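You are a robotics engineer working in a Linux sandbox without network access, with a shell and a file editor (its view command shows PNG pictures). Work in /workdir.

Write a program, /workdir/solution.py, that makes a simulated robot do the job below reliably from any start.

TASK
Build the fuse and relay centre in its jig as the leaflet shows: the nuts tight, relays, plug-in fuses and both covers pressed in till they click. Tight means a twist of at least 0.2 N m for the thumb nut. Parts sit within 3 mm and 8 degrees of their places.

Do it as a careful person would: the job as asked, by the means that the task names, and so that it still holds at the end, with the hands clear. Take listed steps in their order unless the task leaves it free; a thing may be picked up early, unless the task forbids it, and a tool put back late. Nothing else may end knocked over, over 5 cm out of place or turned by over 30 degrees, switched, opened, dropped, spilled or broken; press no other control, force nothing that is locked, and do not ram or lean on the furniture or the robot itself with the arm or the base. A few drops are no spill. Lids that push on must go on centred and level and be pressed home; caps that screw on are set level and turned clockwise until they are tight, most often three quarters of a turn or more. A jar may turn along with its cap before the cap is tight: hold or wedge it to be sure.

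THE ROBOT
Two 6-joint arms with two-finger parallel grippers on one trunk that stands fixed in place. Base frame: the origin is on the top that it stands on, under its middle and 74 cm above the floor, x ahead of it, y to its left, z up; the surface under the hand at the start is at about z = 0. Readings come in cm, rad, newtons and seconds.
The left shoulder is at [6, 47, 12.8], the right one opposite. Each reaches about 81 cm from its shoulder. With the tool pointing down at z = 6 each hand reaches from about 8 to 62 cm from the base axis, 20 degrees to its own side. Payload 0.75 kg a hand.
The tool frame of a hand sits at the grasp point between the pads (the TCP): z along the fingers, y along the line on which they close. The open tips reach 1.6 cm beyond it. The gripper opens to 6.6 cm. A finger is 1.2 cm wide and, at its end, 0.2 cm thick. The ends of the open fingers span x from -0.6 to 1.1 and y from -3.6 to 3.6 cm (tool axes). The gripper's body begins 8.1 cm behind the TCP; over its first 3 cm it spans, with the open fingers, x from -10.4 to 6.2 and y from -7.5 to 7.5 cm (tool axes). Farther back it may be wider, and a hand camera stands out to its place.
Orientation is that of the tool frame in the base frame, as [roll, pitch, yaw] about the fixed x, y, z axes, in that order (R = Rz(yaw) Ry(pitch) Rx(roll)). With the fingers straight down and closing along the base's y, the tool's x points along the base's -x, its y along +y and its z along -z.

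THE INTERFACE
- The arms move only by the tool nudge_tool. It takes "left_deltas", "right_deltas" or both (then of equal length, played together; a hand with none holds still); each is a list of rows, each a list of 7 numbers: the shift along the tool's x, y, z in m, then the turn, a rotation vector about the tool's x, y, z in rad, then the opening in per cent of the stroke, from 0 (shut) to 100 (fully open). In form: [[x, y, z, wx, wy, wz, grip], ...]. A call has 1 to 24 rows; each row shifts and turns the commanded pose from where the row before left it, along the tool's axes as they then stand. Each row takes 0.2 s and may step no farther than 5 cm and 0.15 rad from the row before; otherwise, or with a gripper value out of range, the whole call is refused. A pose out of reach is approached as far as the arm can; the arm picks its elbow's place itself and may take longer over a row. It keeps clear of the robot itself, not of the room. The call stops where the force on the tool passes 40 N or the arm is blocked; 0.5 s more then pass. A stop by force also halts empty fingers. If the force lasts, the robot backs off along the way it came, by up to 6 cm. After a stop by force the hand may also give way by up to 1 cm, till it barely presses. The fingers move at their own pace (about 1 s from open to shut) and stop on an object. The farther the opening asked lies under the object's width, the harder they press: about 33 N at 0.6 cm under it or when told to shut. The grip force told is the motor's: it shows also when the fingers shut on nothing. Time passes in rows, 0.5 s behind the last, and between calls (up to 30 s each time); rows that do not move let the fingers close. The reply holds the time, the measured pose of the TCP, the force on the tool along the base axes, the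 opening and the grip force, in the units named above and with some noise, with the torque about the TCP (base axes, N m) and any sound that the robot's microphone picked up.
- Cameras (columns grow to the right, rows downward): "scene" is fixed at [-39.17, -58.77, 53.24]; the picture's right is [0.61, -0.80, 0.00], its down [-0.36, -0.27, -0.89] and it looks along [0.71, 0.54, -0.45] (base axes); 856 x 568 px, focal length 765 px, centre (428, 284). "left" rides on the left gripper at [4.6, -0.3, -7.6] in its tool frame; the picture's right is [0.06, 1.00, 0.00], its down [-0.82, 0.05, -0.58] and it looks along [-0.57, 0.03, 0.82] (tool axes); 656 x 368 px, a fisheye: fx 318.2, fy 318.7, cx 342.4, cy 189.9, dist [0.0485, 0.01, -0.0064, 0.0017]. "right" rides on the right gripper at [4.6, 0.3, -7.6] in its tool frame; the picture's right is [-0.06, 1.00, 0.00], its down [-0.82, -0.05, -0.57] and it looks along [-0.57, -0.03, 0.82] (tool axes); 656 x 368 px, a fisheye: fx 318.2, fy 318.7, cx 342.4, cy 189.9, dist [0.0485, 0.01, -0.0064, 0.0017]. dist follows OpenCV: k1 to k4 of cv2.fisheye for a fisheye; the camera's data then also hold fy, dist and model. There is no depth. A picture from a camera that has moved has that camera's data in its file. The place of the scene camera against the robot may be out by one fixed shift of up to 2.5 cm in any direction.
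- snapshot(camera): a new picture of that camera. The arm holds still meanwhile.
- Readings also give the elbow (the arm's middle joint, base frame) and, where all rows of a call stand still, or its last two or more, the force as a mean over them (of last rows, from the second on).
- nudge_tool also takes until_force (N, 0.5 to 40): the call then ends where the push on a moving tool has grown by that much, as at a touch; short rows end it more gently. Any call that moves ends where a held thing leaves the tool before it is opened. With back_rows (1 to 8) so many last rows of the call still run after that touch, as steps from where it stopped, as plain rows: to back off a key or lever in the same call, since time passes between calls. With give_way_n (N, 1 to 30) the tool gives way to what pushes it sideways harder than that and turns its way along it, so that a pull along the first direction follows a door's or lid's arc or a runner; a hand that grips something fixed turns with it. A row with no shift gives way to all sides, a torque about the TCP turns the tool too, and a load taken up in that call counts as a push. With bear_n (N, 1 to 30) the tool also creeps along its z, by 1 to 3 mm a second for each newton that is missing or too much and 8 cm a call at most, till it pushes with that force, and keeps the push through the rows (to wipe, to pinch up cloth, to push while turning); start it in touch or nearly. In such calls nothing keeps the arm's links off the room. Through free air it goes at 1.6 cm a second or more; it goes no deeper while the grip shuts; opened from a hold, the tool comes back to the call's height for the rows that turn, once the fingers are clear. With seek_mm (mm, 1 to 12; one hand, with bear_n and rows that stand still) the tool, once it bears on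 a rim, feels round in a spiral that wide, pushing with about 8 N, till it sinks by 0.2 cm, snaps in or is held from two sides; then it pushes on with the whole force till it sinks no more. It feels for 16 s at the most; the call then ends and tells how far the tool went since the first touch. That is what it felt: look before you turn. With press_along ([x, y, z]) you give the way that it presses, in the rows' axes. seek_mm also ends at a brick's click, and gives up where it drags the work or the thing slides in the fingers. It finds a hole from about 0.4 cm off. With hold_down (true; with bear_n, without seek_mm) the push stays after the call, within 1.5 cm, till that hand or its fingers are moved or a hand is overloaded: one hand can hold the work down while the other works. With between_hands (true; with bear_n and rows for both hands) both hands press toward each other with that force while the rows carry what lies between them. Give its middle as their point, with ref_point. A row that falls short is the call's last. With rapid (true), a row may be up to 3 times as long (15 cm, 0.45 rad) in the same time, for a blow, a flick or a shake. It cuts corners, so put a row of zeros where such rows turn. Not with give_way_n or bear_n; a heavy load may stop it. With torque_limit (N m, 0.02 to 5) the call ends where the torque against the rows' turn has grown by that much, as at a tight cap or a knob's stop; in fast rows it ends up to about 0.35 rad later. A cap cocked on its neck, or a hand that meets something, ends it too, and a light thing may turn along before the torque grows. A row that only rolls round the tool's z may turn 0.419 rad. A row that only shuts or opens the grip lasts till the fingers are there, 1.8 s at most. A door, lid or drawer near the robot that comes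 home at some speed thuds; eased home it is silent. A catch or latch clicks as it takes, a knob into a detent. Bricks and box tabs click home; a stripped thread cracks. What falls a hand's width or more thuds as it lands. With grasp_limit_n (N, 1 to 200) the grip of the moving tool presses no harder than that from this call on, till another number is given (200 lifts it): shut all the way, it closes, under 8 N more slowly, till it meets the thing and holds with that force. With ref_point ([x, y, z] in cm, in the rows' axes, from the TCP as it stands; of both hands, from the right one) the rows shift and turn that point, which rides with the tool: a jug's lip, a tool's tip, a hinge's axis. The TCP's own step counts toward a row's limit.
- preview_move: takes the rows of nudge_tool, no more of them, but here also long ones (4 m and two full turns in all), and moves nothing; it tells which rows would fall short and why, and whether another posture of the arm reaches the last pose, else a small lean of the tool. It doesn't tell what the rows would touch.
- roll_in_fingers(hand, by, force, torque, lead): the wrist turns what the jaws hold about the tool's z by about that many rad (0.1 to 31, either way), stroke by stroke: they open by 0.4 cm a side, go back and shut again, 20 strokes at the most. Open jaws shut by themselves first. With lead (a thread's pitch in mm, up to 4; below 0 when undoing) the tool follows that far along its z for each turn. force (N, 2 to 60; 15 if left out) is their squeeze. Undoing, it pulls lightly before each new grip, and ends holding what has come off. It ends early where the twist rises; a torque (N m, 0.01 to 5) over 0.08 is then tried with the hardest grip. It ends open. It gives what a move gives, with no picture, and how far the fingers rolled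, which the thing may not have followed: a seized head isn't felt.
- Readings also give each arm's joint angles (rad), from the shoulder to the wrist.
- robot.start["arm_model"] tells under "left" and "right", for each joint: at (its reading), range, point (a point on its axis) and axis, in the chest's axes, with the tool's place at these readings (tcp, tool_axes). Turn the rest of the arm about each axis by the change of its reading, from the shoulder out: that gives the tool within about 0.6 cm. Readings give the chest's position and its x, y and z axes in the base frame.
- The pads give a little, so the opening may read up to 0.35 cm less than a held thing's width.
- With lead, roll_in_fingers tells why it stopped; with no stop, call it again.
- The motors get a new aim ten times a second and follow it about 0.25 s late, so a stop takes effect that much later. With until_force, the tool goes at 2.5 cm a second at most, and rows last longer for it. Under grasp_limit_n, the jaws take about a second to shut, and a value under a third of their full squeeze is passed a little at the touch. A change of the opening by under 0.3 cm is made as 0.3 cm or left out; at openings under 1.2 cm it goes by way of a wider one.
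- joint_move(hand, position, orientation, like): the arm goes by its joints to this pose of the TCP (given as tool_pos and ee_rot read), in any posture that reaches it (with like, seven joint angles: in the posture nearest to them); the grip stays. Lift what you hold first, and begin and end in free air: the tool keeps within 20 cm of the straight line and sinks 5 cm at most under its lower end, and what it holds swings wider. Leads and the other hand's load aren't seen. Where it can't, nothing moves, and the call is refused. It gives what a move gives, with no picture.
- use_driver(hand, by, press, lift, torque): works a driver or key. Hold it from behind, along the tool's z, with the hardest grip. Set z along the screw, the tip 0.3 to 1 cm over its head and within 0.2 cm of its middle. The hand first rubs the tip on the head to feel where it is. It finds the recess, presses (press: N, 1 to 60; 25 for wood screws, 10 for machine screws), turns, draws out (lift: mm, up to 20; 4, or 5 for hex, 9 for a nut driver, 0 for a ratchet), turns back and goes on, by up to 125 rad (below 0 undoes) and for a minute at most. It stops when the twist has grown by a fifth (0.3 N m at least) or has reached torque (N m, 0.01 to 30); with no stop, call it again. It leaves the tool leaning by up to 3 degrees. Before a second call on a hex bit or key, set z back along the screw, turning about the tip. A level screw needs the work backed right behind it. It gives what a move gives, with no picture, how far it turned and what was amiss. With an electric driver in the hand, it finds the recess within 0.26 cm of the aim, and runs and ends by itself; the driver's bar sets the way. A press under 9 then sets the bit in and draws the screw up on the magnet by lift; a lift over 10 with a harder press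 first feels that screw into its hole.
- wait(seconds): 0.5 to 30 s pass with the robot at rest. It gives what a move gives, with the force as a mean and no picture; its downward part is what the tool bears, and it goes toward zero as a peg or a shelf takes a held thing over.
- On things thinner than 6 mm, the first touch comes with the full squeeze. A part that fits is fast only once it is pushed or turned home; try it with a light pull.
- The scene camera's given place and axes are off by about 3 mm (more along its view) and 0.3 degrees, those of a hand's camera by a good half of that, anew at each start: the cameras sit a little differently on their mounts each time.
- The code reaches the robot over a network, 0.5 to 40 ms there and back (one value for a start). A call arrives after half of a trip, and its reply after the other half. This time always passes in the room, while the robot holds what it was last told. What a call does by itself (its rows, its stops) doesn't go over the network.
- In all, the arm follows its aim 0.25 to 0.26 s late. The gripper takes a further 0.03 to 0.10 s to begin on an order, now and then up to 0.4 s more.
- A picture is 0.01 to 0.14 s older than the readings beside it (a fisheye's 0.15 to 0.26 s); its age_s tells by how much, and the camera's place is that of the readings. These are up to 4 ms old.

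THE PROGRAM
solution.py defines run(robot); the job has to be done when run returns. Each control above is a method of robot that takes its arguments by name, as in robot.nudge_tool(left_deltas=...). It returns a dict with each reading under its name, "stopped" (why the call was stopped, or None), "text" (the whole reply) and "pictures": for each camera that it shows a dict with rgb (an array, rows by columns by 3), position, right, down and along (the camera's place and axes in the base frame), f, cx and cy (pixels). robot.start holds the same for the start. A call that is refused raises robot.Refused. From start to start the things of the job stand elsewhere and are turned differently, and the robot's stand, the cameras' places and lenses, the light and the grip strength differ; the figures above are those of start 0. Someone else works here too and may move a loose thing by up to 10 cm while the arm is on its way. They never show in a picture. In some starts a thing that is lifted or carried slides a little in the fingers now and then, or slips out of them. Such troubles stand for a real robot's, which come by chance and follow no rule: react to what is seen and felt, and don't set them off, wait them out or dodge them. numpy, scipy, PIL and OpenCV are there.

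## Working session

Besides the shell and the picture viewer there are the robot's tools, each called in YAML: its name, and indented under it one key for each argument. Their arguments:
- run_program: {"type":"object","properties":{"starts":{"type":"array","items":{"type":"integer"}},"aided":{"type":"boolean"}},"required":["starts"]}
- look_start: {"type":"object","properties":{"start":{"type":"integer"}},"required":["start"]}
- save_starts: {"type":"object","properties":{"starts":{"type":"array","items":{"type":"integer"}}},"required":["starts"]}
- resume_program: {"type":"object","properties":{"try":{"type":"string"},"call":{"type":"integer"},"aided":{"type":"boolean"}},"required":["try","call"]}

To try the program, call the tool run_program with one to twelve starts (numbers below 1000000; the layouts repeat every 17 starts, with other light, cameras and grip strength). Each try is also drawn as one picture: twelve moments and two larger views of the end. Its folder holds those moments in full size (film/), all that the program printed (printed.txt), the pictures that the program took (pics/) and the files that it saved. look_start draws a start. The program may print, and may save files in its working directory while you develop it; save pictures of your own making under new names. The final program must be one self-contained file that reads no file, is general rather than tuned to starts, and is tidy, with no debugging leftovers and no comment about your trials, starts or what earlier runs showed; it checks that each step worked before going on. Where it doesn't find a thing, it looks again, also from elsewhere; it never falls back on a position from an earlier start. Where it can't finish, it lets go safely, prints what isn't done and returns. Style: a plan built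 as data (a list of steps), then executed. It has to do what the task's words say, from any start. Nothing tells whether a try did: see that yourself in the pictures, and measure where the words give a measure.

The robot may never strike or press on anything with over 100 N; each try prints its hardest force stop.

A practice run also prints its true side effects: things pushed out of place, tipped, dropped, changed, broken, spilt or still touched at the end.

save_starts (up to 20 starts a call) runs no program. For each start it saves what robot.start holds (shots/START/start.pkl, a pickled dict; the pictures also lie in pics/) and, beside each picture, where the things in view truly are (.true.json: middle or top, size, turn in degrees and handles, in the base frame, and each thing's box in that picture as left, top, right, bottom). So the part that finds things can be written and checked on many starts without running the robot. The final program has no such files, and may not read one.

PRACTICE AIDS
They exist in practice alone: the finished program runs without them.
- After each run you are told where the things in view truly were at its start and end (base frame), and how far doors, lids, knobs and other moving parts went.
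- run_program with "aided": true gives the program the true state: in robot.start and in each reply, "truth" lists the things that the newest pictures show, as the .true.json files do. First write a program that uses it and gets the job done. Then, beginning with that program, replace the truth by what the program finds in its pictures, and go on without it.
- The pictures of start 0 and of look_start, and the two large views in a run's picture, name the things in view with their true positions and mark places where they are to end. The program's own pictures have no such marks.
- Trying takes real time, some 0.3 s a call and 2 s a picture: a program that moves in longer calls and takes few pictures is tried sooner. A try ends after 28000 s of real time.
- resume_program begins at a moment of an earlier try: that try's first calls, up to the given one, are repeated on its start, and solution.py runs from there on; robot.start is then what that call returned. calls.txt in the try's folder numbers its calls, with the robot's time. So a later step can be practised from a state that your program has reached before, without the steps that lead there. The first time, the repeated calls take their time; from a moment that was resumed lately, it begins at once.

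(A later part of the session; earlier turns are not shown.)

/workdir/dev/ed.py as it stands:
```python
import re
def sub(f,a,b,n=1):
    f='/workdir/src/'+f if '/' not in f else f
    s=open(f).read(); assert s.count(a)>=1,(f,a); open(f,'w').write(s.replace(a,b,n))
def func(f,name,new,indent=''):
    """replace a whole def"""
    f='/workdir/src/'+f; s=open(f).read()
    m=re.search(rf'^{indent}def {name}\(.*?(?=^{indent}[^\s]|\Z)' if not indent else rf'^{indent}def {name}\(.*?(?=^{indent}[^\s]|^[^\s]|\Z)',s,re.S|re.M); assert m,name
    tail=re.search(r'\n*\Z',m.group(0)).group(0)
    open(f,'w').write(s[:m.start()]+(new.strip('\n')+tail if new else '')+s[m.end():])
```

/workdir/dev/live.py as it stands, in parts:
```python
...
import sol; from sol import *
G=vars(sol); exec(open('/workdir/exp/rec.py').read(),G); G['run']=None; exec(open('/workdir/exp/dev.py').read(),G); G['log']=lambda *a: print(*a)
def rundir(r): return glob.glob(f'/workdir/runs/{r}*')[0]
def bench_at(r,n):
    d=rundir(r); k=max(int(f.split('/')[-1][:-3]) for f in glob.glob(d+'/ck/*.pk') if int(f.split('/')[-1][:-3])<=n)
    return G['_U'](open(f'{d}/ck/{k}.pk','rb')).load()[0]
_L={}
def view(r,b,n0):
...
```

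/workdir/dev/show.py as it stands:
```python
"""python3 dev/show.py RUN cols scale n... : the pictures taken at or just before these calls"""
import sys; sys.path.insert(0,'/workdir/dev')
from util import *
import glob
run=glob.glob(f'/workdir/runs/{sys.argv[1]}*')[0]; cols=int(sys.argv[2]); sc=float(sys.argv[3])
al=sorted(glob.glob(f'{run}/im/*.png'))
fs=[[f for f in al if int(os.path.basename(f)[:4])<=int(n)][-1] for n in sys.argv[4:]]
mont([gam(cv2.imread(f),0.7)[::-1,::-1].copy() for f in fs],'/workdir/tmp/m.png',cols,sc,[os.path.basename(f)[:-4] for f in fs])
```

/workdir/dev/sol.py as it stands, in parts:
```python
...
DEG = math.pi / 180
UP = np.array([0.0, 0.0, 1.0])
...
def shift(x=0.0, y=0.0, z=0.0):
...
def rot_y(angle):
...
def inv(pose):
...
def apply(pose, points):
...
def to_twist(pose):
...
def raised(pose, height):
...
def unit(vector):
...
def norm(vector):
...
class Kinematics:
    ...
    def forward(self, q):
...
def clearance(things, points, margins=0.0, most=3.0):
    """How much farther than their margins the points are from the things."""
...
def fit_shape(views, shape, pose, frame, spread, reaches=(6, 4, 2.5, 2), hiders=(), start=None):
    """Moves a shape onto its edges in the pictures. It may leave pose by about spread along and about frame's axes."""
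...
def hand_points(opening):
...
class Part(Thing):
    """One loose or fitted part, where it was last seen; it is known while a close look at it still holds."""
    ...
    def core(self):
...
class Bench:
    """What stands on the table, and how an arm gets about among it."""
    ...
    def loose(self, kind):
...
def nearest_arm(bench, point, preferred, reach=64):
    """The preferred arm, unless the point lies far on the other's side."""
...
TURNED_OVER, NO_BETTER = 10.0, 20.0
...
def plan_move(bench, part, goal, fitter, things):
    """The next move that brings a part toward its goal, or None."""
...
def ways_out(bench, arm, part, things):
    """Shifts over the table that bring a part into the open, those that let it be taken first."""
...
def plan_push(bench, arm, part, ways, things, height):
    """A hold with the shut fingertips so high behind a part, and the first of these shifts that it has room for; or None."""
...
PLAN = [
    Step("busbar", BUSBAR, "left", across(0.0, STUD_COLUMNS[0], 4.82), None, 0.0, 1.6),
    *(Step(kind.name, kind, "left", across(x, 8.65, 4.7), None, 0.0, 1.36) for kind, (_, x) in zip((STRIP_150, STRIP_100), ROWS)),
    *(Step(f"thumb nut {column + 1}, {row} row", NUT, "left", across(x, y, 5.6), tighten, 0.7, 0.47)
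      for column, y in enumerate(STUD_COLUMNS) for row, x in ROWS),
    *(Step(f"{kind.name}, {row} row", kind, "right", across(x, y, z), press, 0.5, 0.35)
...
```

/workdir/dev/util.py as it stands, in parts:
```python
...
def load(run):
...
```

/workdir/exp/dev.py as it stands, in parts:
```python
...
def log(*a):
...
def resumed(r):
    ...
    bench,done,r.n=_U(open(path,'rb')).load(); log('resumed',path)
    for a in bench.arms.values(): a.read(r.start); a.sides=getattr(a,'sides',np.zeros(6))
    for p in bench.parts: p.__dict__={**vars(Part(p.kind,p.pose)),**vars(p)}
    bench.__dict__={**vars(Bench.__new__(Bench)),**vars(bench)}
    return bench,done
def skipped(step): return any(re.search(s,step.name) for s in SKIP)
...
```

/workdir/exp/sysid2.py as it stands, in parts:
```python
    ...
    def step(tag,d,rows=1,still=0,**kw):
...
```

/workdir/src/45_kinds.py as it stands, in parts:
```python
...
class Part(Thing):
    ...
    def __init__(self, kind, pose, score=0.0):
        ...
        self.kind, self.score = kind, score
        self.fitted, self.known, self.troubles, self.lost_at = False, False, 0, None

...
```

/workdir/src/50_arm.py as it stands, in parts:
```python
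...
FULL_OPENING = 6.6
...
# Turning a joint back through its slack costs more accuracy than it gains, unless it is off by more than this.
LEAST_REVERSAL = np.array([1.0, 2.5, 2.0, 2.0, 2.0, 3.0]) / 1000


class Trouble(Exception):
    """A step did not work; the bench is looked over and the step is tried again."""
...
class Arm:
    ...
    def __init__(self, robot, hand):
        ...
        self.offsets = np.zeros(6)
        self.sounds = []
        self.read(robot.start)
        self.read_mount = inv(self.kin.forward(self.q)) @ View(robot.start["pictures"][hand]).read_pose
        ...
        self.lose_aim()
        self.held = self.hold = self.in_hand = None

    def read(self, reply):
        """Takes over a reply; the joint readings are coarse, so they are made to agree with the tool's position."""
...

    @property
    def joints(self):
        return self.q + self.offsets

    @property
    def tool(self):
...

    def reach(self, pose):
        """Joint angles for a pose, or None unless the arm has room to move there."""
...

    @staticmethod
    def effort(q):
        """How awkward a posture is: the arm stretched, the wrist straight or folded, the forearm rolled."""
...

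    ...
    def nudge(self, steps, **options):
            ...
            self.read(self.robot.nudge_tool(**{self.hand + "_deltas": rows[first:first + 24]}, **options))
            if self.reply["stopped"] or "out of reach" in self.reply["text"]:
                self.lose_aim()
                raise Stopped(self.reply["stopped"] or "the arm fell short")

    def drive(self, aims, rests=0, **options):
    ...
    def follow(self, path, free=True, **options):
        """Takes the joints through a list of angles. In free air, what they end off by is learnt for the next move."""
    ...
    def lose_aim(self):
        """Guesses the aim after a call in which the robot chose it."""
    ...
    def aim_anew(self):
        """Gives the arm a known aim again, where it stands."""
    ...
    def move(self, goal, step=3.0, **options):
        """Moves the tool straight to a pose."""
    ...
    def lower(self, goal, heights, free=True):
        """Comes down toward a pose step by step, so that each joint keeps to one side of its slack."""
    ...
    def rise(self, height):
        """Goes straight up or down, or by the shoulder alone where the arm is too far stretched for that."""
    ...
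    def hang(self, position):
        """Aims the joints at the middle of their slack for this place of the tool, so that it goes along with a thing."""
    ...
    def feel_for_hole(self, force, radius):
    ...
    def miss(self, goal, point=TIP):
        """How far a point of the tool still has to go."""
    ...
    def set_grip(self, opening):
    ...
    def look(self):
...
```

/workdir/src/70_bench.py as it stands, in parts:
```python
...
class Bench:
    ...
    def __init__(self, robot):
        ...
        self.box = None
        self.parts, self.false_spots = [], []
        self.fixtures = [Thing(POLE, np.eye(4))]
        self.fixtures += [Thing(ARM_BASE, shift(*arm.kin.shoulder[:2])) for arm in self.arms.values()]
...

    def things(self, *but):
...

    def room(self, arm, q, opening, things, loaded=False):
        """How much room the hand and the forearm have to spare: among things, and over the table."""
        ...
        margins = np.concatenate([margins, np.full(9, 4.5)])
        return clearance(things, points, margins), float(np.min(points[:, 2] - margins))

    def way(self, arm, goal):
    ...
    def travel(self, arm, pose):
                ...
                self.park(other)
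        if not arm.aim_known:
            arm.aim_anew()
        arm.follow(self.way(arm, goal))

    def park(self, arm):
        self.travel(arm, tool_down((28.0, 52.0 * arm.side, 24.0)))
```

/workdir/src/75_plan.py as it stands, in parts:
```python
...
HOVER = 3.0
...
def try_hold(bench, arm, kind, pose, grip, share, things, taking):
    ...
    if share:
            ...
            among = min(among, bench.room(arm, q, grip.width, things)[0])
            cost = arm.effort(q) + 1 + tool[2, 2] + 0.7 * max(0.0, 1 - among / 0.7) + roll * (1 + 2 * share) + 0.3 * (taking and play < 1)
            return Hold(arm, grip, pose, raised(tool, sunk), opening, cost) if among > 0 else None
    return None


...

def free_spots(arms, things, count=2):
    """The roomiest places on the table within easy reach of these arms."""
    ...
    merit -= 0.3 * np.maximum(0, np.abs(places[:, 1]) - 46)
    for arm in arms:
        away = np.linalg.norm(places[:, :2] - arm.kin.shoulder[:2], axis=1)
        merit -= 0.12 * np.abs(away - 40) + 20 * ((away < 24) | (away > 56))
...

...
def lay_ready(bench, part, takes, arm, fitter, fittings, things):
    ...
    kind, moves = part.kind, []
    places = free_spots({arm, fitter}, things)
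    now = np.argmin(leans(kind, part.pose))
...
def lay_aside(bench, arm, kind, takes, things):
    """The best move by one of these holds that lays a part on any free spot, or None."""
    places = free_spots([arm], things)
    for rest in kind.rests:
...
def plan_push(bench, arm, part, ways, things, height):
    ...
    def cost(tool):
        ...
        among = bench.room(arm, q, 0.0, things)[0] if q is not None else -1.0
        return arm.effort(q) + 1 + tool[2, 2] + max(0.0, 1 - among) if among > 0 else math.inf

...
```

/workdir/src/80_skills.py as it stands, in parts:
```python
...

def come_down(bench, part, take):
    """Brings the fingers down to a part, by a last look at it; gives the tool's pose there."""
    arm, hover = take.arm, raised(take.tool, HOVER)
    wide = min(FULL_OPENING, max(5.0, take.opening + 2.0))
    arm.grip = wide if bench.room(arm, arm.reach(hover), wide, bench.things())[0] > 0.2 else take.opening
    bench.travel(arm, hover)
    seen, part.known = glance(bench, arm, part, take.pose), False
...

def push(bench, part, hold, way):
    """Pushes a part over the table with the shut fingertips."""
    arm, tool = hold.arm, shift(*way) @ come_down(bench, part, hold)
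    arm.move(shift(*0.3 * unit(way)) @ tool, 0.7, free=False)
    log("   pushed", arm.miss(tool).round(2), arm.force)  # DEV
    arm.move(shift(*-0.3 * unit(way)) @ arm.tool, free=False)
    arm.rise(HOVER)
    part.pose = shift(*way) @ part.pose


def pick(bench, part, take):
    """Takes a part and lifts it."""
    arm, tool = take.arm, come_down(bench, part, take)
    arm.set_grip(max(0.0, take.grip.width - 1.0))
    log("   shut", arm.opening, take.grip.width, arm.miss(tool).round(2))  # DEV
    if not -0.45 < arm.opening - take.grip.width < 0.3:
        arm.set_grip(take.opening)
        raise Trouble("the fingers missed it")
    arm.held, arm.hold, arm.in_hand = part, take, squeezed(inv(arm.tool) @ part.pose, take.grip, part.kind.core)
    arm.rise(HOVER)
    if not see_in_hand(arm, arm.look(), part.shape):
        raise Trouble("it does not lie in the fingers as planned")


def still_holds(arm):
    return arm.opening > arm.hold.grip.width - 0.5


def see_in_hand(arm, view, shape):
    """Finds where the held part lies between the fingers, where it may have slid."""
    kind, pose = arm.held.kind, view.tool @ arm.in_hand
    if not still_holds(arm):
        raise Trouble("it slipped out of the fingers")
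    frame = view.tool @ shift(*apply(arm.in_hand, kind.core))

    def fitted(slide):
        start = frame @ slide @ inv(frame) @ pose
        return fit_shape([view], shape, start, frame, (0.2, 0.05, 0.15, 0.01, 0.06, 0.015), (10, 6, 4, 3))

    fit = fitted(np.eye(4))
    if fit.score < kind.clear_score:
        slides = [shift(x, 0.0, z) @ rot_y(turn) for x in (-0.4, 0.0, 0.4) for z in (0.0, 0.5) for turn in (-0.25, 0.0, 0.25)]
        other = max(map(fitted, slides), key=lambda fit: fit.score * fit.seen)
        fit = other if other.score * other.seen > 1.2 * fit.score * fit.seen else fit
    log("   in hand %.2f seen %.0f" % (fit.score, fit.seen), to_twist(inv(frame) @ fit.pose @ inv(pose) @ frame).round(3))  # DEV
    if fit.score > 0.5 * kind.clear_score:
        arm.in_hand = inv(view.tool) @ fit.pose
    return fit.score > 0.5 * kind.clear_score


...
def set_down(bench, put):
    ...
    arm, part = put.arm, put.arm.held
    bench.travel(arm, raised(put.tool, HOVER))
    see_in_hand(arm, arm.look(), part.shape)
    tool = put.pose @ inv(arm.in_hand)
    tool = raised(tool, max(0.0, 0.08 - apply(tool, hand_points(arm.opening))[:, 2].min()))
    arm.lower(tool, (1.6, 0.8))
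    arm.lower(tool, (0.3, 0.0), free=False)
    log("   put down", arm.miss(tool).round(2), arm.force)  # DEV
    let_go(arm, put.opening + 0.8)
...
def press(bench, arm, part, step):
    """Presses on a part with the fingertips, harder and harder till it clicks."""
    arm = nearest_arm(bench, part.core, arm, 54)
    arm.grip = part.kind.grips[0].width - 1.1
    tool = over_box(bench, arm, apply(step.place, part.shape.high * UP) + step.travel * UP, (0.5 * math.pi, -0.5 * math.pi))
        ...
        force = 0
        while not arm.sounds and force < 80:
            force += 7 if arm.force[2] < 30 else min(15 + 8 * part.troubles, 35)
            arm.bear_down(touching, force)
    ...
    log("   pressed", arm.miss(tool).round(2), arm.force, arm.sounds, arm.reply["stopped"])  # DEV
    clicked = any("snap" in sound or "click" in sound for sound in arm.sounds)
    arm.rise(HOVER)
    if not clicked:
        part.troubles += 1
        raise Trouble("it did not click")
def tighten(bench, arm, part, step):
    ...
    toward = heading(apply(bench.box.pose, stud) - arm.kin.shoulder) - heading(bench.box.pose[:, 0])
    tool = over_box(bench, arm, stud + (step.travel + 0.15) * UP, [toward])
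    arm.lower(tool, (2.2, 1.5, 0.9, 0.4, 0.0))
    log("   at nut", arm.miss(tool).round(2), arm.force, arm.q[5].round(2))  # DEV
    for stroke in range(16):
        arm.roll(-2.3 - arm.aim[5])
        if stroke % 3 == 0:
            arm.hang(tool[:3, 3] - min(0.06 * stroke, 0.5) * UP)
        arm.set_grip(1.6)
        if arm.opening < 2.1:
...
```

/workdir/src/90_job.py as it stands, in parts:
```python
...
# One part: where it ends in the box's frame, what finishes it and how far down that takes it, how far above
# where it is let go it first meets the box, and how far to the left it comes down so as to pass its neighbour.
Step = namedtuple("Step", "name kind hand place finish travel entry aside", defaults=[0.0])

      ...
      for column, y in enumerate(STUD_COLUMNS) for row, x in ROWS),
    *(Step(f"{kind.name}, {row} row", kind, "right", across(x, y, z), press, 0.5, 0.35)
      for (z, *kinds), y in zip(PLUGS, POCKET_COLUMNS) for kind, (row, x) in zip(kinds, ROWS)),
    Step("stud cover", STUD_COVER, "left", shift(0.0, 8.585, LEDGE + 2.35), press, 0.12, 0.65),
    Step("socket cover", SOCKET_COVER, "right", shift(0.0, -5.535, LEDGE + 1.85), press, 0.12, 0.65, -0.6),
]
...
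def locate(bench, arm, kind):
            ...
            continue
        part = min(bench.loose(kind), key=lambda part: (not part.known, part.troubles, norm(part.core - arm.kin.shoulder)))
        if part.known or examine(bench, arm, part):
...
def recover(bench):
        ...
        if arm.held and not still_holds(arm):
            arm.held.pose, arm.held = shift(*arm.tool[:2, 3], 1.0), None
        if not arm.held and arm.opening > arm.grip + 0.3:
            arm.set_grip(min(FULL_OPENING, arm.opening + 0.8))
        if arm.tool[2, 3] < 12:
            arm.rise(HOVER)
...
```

```bash
cd /workdir && cp -r src old/src_0230 && cat > tmp/e1.py <<'E'
import sys; sys.path.insert(0,'dev')
from ed import *
# keep-out
sub('50_arm.py','''        self.sounds = []
        self.read(robot.start)''','''        self.sounds, self.keep_out = [], KEEP_OUT
        self.read(robot.start)''')
sub('50_arm.py','''LEAST_REVERSAL = np.array([1.0, 2.5, 2.0, 2.0, 2.0, 3.0]) / 1000
''','''LEAST_REVERSAL = np.array([1.0, 2.5, 2.0, 2.0, 2.0, 3.0]) / 1000
# The robot keeps each hand out of a dome round its arm's base: its radius, and the height from which it narrows.
KEEP_OUT, DOME_FOOT = 12.8, 4.4
''')
sub('50_arm.py','''    @staticmethod
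    def effort(q):''','''    def off_base(self, q, opening):
        """How far the hand is outside the dome round the base."""
        if q[2] < 1.9:
            return math.inf
        x, y, z = (apply(self.kin.forward(q - self.offsets), hand_points(opening)) - (*self.kin.shoulder[:2], DOME_FOOT)).T
        return float(np.sqrt(x * x + y * y + np.maximum(z, 0.0) ** 2).min()) - self.keep_out

    @staticmethod
    def effort(q):''')
sub('50_arm.py','''            if self.reply["stopped"] or "out of reach" in self.reply["text"]:
                self.lose_aim()''','''            if self.reply["stopped"] or "out of reach" in self.reply["text"]:
                if "robot's body" in self.reply["text"] and self.off_base(self.joints, self.opening) < 1.5:
                    self.keep_out += 0.4
                self.lose_aim()''')
sub('50_arm.py','''    def reach(self, pose):''','''    @property
    def heard_click(self):
        return any("snap" in sound or "click" in sound for sound in self.sounds)

    def reach(self, pose):''')
sub('70_bench.py','''        return clearance(things, points, margins), float(np.min(points[:, 2] - margins))''','''        return min(clearance(things, points, margins), arm.off_base(q, opening)), float(np.min(points[:, 2] - margins))''')
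sub('70_bench.py','''        if not arm.aim_known:
            arm.aim_anew()
        arm.follow(self.way(arm, goal))''','''        if not arm.aim_known:
            arm.aim_anew()
        if not arm.held and arm.grip < arm.opening - 0.5 and arm.off_base(goal, arm.opening) < 3:
            arm.set_grip(arm.grip)
        arm.follow(self.way(arm, goal))''')
sub('70_bench.py','''        self.parts, self.false_spots = [], []
''','''        self.parts, self.false_spots, self.setbacks = [], [], []
''')
sub('70_bench.py','''    def room(self, arm, q,''','''    def setbacks_at(self, tool):
        """How often taking or laying down has failed with the hand about like this."""
        return sum(norm(tool[:3, 3] - other[:3, 3]) < 1.2 and np.trace(tool[:3, :3].T @ other[:3, :3]) > 2.85 for other in self.setbacks)

    @contextlib.contextmanager
    def trying(self, tool):
        self.setbacks.append(tool)
        yield
        self.setbacks.pop()

    def room(self, arm, q,''')
sub('75_plan.py','''roll * (1 + 2 * share) + 0.3 * (taking and play < 1)
            return Hold(arm, grip, pose, raised(tool, sunk), opening, cost) if among > 0 else None''','''roll * (1 + 2 * share)
            cost += 0.3 * (taking and play < 1) + bench.setbacks_at(tool)
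            return Hold(arm, grip, pose, raised(tool, sunk), opening, cost) if among > 0 else None''')
sub('75_plan.py','''max(0.0, 1 - among) if among > 0 else math.inf''','''max(0.0, 1 - among) + bench.setbacks_at(tool) if among > 0 else math.inf''')
sub('75_plan.py','''def free_spots(arms, things, count=2):''','''def free_spots(bench, arms, things, count=2):''')
sub('75_plan.py','''    for arm in arms:
        away = np''','''    for tool in bench.setbacks:
        merit -= 3 * (np.linalg.norm(places - tool[:3, 3], axis=1) < 5)
    for arm in arms:
        away = np''')
sub('75_plan.py','free_spots({arm, fitter}, things)','free_spots(bench, {arm, fitter}, things)')
sub('75_plan.py','free_spots([arm], things)','free_spots(bench, [arm], things)')

sub('80_skills.py','''    wide = min(FULL_OPENING, max(5.0, take.opening + 2.0))
    arm.grip = wide if bench.room(arm, arm.reach(hover), wide, bench.things())[0] > 0.2 else take.opening
''','''    openings = np.linspace(min(FULL_OPENING, max(5.0, take.opening + 2.0)), take.opening, 5)
    arm.grip = next((wide for wide in openings if bench.room(arm, arm.reach(hover), wide, bench.things())[0] > 0.2), take.opening)
''')
func('80_skills.py','push','''
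def push(bench, part, hold, way):
    """Pushes a part over the table with the shut fingertips."""
    arm = hold.arm
    with bench.trying(hold.tool):
        tool = shift(*way) @ come_down(bench, part, hold)
        arm.move(shift(*0.3 * unit(way)) @ tool, 0.7, free=False)
    log("   pushed", arm.miss(tool).round(2), arm.force)  # DEV
    arm.move(shift(*-0.3 * unit(way)) @ arm.tool, free=False)
    arm.rise(HOVER)
    part.pose = shift(*way) @ part.pose
''')
func('80_skills.py','pick','''
def pick(bench, part, take):
    """Takes a part and lifts it."""
    arm = take.arm
    with bench.trying(take.tool):
        tool = come_down(bench, part, take)  # DEV
        arm.set_grip(max(0.0, take.grip.width - 1.0))
        log("   shut", arm.opening, take.grip.width, arm.miss(tool).round(2))  # DEV
        if not -0.45 < arm.opening - take.grip.width < 0.3:
            arm.set_grip(take.opening)
            raise Trouble("the fingers missed it")
        arm.held, arm.hold, part.handled = part, take, True
        arm.in_hand = arm.as_taken = squeezed(inv(arm.tool) @ part.pose, take.grip, part.kind.core)
        arm.rise(HOVER)
        if not see_in_hand(arm, arm.look(), part.shape):
            raise Trouble("it does not lie in the fingers as planned")
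''')
sub('80_skills.py','''        tool = come_down(bench, part, take)  # DEV
''','''        come_down(bench, part, take)
''')
sub('80_skills.py','''arm.opening, take.grip.width, arm.miss(tool).round(2))''','''arm.opening, take.grip.width)''')
sub('50_arm.py','self.held = self.hold = self.in_hand = None','self.held = self.hold = self.in_hand = self.as_taken = None')
func('80_skills.py','see_in_hand','''
def see_in_hand(arm, view, shape):
    """Finds where the held part lies between the fingers; that it has slid far is believed only on clear evidence."""
    kind, pose = arm.held.kind, view.tool @ arm.as_taken
    if not still_holds(arm):
        raise Trouble("it slipped out of the fingers")
    frame = view.tool @ shift(*apply(arm.as_taken, kind.core))

    def fitted(slide):
        start = frame @ slide @ inv(frame) @ pose
        return fit_shape([view], shape, start, frame, (0.2, 0.05, 0.15, 0.01, 0.04, 0.015), (10, 6, 4, 3))

    fit = fitted(np.eye(4))
    shifts = [(0.0, 0.0)] if fit.score > 0.7 * kind.clear_score else [(x, z) for x in (-0.4, 0.0, 0.4) for z in (0.0, 0.5)]
    others = [fitted(shift(x, 0.0, z) @ rot_y(turn)) for x, z in shifts for turn in (-0.25, 0.0, 0.25)]
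    fit = max([fit] + [other for other in others if other.score > 1.35 * fit.score and other.seen > 0.8 * fit.seen], key=lambda fit: fit.score)
    log("   in hand %.2f seen %.0f" % (fit.score, fit.seen), to_twist(inv(frame) @ fit.pose @ inv(pose) @ frame).round(3))  # DEV
    if fit.score > 0.5 * kind.clear_score:
        arm.in_hand = inv(view.tool) @ fit.pose
    return fit.score > 0.5 * kind.clear_score
''')
sub('80_skills.py','''    bench.travel(arm, raised(put.tool, HOVER))
    see_in_hand(arm, arm.look(), part.shape)
    tool = put.pose @ inv(arm.in_hand)
    tool = raised(tool, max(0.0, 0.08 - apply(tool, hand_points(arm.opening))[:, 2].min()))
    arm.lower(tool, (1.6, 0.8))
    arm.lower(tool, (0.3, 0.0), free=False)
''','''    with bench.trying(put.tool):
        bench.travel(arm, raised(put.tool, HOVER))
        see_in_hand(arm, arm.look(), part.shape)
        tool = put.pose @ inv(arm.in_hand)
        tool = raised(tool, max(0.0, 0.08 - apply(tool, hand_points(arm.opening))[:, 2].min()))
        arm.lower(tool, (1.6, 0.8))
        arm.lower(tool, (0.3, 0.0), free=False)
''')
func('80_skills.py','seat','''
def enter(arm, goal, foot, step):
    """Lowers the held part onto its studs or into its pocket, feeling for the way if need be; tells whether it went in."""
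    arm.lower(goal, step.entry + np.array([0.15, -0.1, -0.35, -0.6]), free=False)
    left = -arm.miss(goal, foot)[2]
    log("   entered", arm.miss(goal, foot).round(2), arm.force)  # DEV
    if left < step.entry - 0.3 and not step.snug:
        arm.lower(goal, [height for height in (0.5, 0.0, -0.25) if height < step.entry - 0.7], free=False)
        return True
    arm.feel_for_hole(6.0, 0.3)
    log("   felt", arm.miss(goal, foot).round(2), arm.force, arm.reply["stopped"], arm.sounds)  # DEV
    return -arm.miss(goal, foot)[2] < step.entry - 0.15 and norm(arm.miss(goal, foot)[:2]) < 0.6


def seat(bench, step, put):
    """Brings the held part into its place and lets go of it."""
    arm, part = put.arm, put.arm.held
    place = inv(bench.box.pose) @ put.pose
    aside = shift(*bench.box.pose[:3, 1] * step.aside)
    bench.travel(arm, aside @ raised(put.tool, step.entry + 4.0))
    goal, arm.sounds = aim_at_box(bench, arm, place), []
    arm.lower(aside @ goal, step.entry + np.array([2.6, 1.6]))
    for leeway in (0.2, 0.2, 0.3, 0.3, 0.3):
        arm.lower(goal, step.entry + np.array([1.1, 0.7, 0.4]))
        goal, foot = aim_at_box(bench, arm, place), apply(arm.in_hand, part.shape.low * UP)
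        log("   over its place", arm.miss(raised(goal, step.entry), foot).round(2), (to_twist(goal @ inv(arm.tool))[3:] / DEG).round(1))  # DEV
        if norm(arm.miss(goal, foot)[:2]) < leeway and (enter(arm, goal, foot, step) or arm.heard_click):
            break
        arm.rise(step.entry + 1.7 + arm.miss(goal, foot)[2])
    else:
        raise Trouble("it does not go in")
    log("   seated", arm.miss(goal, foot).round(2), arm.force)  # DEV
    let_go(arm, put.opening)
    part.pose, part.fitted, part.clicked = bench.box.pose @ step.place, True, arm.heard_click
''')
sub('80_skills.py','''    arm = nearest_arm(bench, part.core, arm, 54)
''','''    if part.clicked:
        return
    arm = nearest_arm(bench, part.core, arm, 54)
''')
sub('80_skills.py','min(15 + 8 * part.troubles, 35)','min(20 + 8 * part.troubles, 36)')
sub('80_skills.py','''        while not arm.sounds and force < 80:''','''        while not arm.heard_click and force < 80:''')
sub('80_skills.py','''    clicked = any("snap" in sound or "click" in sound for sound in arm.sounds)
    arm.rise(HOVER)
    if not clicked:
''','''    part.clicked = arm.heard_click or (part.troubles > 1 and arm.miss(tool)[2] > step.travel - 0.17)
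    arm.rise(HOVER)
    if not part.clicked:
''')
sub('80_skills.py','''stud + (step.travel + 0.15) * UP, [toward])''','''stud + 0.4 * UP, [toward])''')
sub('80_skills.py','''    arm.lower(tool, (2.2, 1.5, 0.9, 0.4, 0.0))
''','''    arm.lower(tool, (2.2, 1.5, 0.9, 0.4, 0.0))
    arm.hang(tool[:3, 3])
''')
sub('80_skills.py','''        if stroke % 3 == 0:
            arm.hang(tool[:3, 3] - min(0.06 * stroke, 0.5) * UP)
''','')
sub('45_kinds.py','''self.fitted, self.known, self.troubles, self.lost_at = False, False, 0, None''','''self.known = self.handled = self.fitted = self.clicked = False
        self.troubles, self.lost_at = 0, None''')
sub('90_job.py','''# where it is let go it first meets the box, and how far to the left it comes down so as to pass its neighbour.
Step = namedtuple("Step", "name kind hand place finish travel entry aside", defaults=[0.0])''','''# where it is let go it first meets the box, whether its fit is so snug that the way in has to be felt for,
# and how far to the left it comes down so as to pass its neighbour.
Step = namedtuple("Step", "name kind hand place finish travel entry snug aside", defaults=[False, 0.0])''')
sub('90_job.py','press, 0.5, 0.35)','press, 0.5, 0.35, snug=True)')
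sub('90_job.py','0.65, -0.6)','0.65, aside=-0.6)')
sub('90_job.py','(not part.known, part.troubles, norm','(not part.handled, not part.known, norm')
sub('90_job.py','''            arm.held.pose, arm.held = shift(*arm.tool[:2, 3], 1.0), None
        if not arm.held and arm.opening > arm.grip + 0.3:
''','''            arm.held.pose, arm.held = shift(*arm.tool[:2, 3], 1.0), None
            arm.set_grip(arm.hold.opening)
        if not arm.held and arm.opening > arm.grip + 0.3:
''')
E
python3 tmp/e1.py && python3 dev/build.py exp/rec.py exp/dev.py && cat dev/tplan.py | head -40; cat tmp/smoke.py
```

```text
2350 lines
from clean import *
import time
def bench_of(run):
    f='data/stock_%s.pkl'%run.split('start')[1]
    R,L=start_of(run); b=Bench(R); A,V,box=load_clean(run); b.arms=A; b.box=Thing(BOX,box)
    if not os.path.exists(f):
        t=time.time(); views=far_views(V); b.unknown=[]
        for shape, yaws in ((POCKET_TRAY, range(-90, 90, 3)), (PEG_TRAY, range(-90, 90, 3)), (LEAFLET, range(-40, 41, 2))):
            b.fixtures.append(Thing(shape, find_standing(views, shape, shape.solids[:1], b.things(), yaws).pose))
        find_covers(b,views); t1=time.time(); take_stock(b,views,[k for k in NEEDED if k not in COVERS]); t2=time.time()
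        far=[(p.kind.name,p.pose.copy()) for p in b.parts]
        for p in b.parts:
            if p.kind in COVERS: continue
            cl=[v for v in V if v.tag and v.tag[0]=='close' and v.tag[1]==family(p.kind) and norm(np.array(v.tag[2])[:2]-p.pose[:2,3])<2.5]
            if len(cl)>=2:
                fit=recognise(cl[:3],p.kind,p.core,b.things(p))
                if fit.score>0.35: p.pose,p.score=fit.pose,fit.score
        print(run,'t %.0f %.0f'%(t1-t,t2-t1),'missing',[(k.name,n-sum(p.kind is k for p in b.parts)) for k,n in NEEDED.items() if sum(p.kind is k for p in b.parts)<n])
        pickle.dump(([t.pose for t in b.fixtures[3:]],[(p.kind.name,p.pose,p.score) for p in b.parts]),open(f,'wb'))
    fx,ps=pickle.load(open(f,'rb')); b.unknown=[]
    b.fixtures=b.fixtures[:3]+[Thing(s,p) for s,p in zip((POCKET_TRAY,PEG_TRAY,LEAFLET),fx)]
    b.parts=[Part(KINDS[n],p,s) for n,p,s in ps]
    return b,V
if __name__=='__main__':
  for run in [r for r in CLEAN if len(sys.argv)<2 or r.split('start')[1] in sys.argv[1:]]:
    b,V=bench_of(run); t=time.time(); out=[]
    for step in PLAN:
        arm=b.arms[step.hand]; goal=raised(b.box.pose@step.place,step.travel); s=''
        c=b.loose(step.kind)
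        if not c: out.append('?'); continue
        p=min(c,key=lambda p:norm(p.core-arm.kin.shoulder)); p0=p.pose
        for k in range(4):
            m=plan_move(b,p,goal,arm,b.things(p))
            if m is None or m.cost>NO_BETTER:
                a=nearest_arm(b,p.core,arm); th=b.things(p); t0=time.time()
                ways=[-1.5 * unit(p.pose[:3, 2] * (1, 1, 0))] if m else ways_out(b,a,p,th)
                d=plan_push(b,a,p,ways,th,p.core[2]+.2 if m else max(.3,p.core[2]-.8)); print('   drag',step.name,len(ways),d and (d[1].round(1),(angle_between(d[0].tool[:3,2],-UP)/DEG)),'%.1fs'%(time.time()-t0))
                if d is None: s+='X'; break
                s+='d'; p.pose=shift(*d[1])@p.pose
                if m: break
import sys,os,runpy; sys.path.insert(0,'/workdir/dev')
from util import *
run,n=sys.argv[1],int(sys.argv[2])
rep=[l[3] for l in load('/workdir/runs/'+run) if l[0]==n and 'time' in l[3]][0]
os.makedirs('/workdir/tmp/sm',exist_ok=True); os.chdir('/workdir/tmp/sm')
class R:
    start=rep
    class Refused(Exception): pass
    def __getattr__(s,name):
        def f(**kw): print(name); sys.exit()
        return f
runpy.run_path('/workdir/solution.py')['run'](R())
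```

```bash
cd /workdir && grep -h "felt" runs/034_*/log.txt | sed 's/.*felt \[//; s/\].*//' | python3 -c "
import sys,numpy as np
a=np.array([[float(x) for x in l.split()] for l in sys.stdin]); print(len(a),np.percentile(np.hypot(a[:,0],a[:,1]),[50,90,97,100]),np.sort(a[:,2])[:12])"
python3 - <<'E'
import sys; sys.path.insert(0,'/workdir/dev')
from ed import *
sub('/workdir/exp/dev.py','''    for a in bench.arms.values(): a.read(r.start); a.sides=getattr(a,'sides',np.zeros(6))
    for p in bench.parts: p.__dict__={**vars(Part(p.kind,p.pose)),**vars(p)}
    bench.__dict__={**vars(Bench.__new__(Bench)),**vars(bench)}
    return bench,done''','''    upgrade(bench,r)
    for a in bench.arms.values(): a.read(r.start)
    return bench,done
def upgrade(bench,r):
    fresh=Bench(r)
    for h,a in bench.arms.items(): a.__dict__={**vars(fresh.arms[h]),**vars(a)}
    for p in bench.parts: p.__dict__={**vars(Part(p.kind,p.pose)),**vars(p)}
    bench.__dict__={**vars(fresh),**vars(bench)}
    return bench''')
sub('/workdir/exp/dev.py','''    upgrade(bench,r)
''','''    class S0: start=pickle.load(open('/workdir/shots/0/start.pkl','rb'))
    upgrade(bench,S0)
''')
sub('/workdir/dev/live.py',"def rundir(r): return glob.glob(f'/workdir/runs/{r}*')[0]","def rundir(r): return r if r.startswith('/') else sorted(glob.glob(f'/workdir/runs/{r}*'))[0]\nclass S0: start=pickle.load(open('/workdir/shots/0/start.pkl','rb'))")
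sub('/workdir/dev/live.py',"return G['_U'](open(f'{d}/ck/{k}.pk','rb')).load()[0]","return G['upgrade'](G['_U'](open(f'{d}/ck/{k}.pk','rb')).load()[0],S0)")
E
sed -i "s#glob.glob(f'/workdir/runs/{sys.argv\[1\]}\*')\[0\]#sorted(glob.glob(f'/workdir/runs/{sys.argv[1]}*'))[0]#" dev/show.py dev/tr.py; grep -n glob dev/tr.py
cat > dev/tplan2.py <<'E'
"""python3 dev/tplan2.py RUN...: dry plan of the whole job from a run's first checkpoint"""
import sys,time; sys.path.insert(0,'/workdir/dev')
from live import *
G['log']=lambda *a:None
for r in sys.argv[1:]:
    b=bench_at(r,125); out=[]; t=time.time()
    for step in PLAN:
        arm=b.arms[step.hand]; goal=raised(b.box.pose@step.place,step.travel); s=''; c=b.loose(step.kind)
        if not c: out.append('?'); continue
        p=min(c,key=lambda p:norm(p.core-arm.kin.shoulder))
        for k in range(5):
            m=plan_move(b,p,goal,arm,b.things(p))
            if m is None or m.cost>NO_BETTER:
                a=nearest_arm(b,p.core,arm); th=b.things(p)
                ways=[-1.5*unit(p.pose[:3,2]*(1,1,0))] if m else ways_out(b,a,p,th)
                d=plan_push(b,a,p,ways,th,p.core[2]+.2 if m else max(.3,p.core[2]-.8))
                if d is None: s+='X(%s %s up%s)'%(p.kind.name,p.core.round(1),p.pose[2,:3].round(1)); break
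                s+='p'; p.pose=shift(*d[1])@p.pose
                if m: break
                continue
            s+='F' if m.final else m.take.arm.hand[0]; p.pose=m.put.pose
            if m.final: break
        p.pose=b.box.pose@step.place; p.fitted=True; out.append(s)
    print(r,' '.join(out),'%.0fs'%(time.time()-t),flush=True)
E
export OMP_NUM_THREADS=1; python3 dev/tplan2.py 034_start2 034_start4 034_start1 & python3 dev/tplan2.py 034_start7 034_start8 034_start3; wait
```

```text
65 [0.14035669 0.25332319 0.28152166 0.84480767] [-0.29 -0.25 -0.2  -0.13 -0.12 -0.06 -0.02 -0.02 -0.02 -0.02 -0.    0.01]
2:import sys,glob,re; sys.path.insert(0,'/workdir/dev')
4:run=sorted(glob.glob(f'/workdir/runs/{sys.argv[1]}*'))[0]; h='right'
034_start2 F F F lF F lF F rF rF rF F rF F F p rF rF F F 9s
034_start7 F F F lF F F F F F rF rF rF pX(30 A fuse [ 19.  -40.6   0.6] up[-1.  0.  0.]) rF rF rF prF F F 11s
034_start4 pF F F F F lF lF rF rF rF rF rF rF F F rF rF F F 8s
034_start8 F F F plF F F lF rF F X(micro relay [ 11.3 -35.4   1.1] up[-1.   0.1  0.1]) F F rF rF rF F rF F F 10s
034_start3 F F F F F F F rF rF rF ? F F rF rF rF rF F F 4s
034_start1 F p X(100 A strip fuse [32.2 40.1  0.1] up[-0.  0.  1.]) lF F F lF rF rF F lF rF rF rF rF F F F F 11s
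```

```bash
cd /workdir; wc -l src/*.py; ls runs | tail -20
```

```text
   165 src/10_geom.py
    99 src/20_view.py
   298 src/30_shapes.py
   103 src/40_things.py
   113 src/45_kinds.py
   230 src/50_arm.py
    93 src/60_calib.py
    54 src/62_find.py
    80 src/63_spot.py
    86 src/65_recognise.py
   105 src/70_bench.py
    50 src/72_startup.py
   146 src/74_stock.py
   183 src/75_plan.py
   265 src/80_skills.py
   175 src/90_job.py
  2245 total
027_start0
028_start0
029_start0
030_start0
031_start0
032_start0
033_start0
034_start1
034_start10
034_start11
034_start12
034_start2
034_start3
034_start4
034_start5
034_start6
034_start7
034_start8
034_start9
035_start0
```

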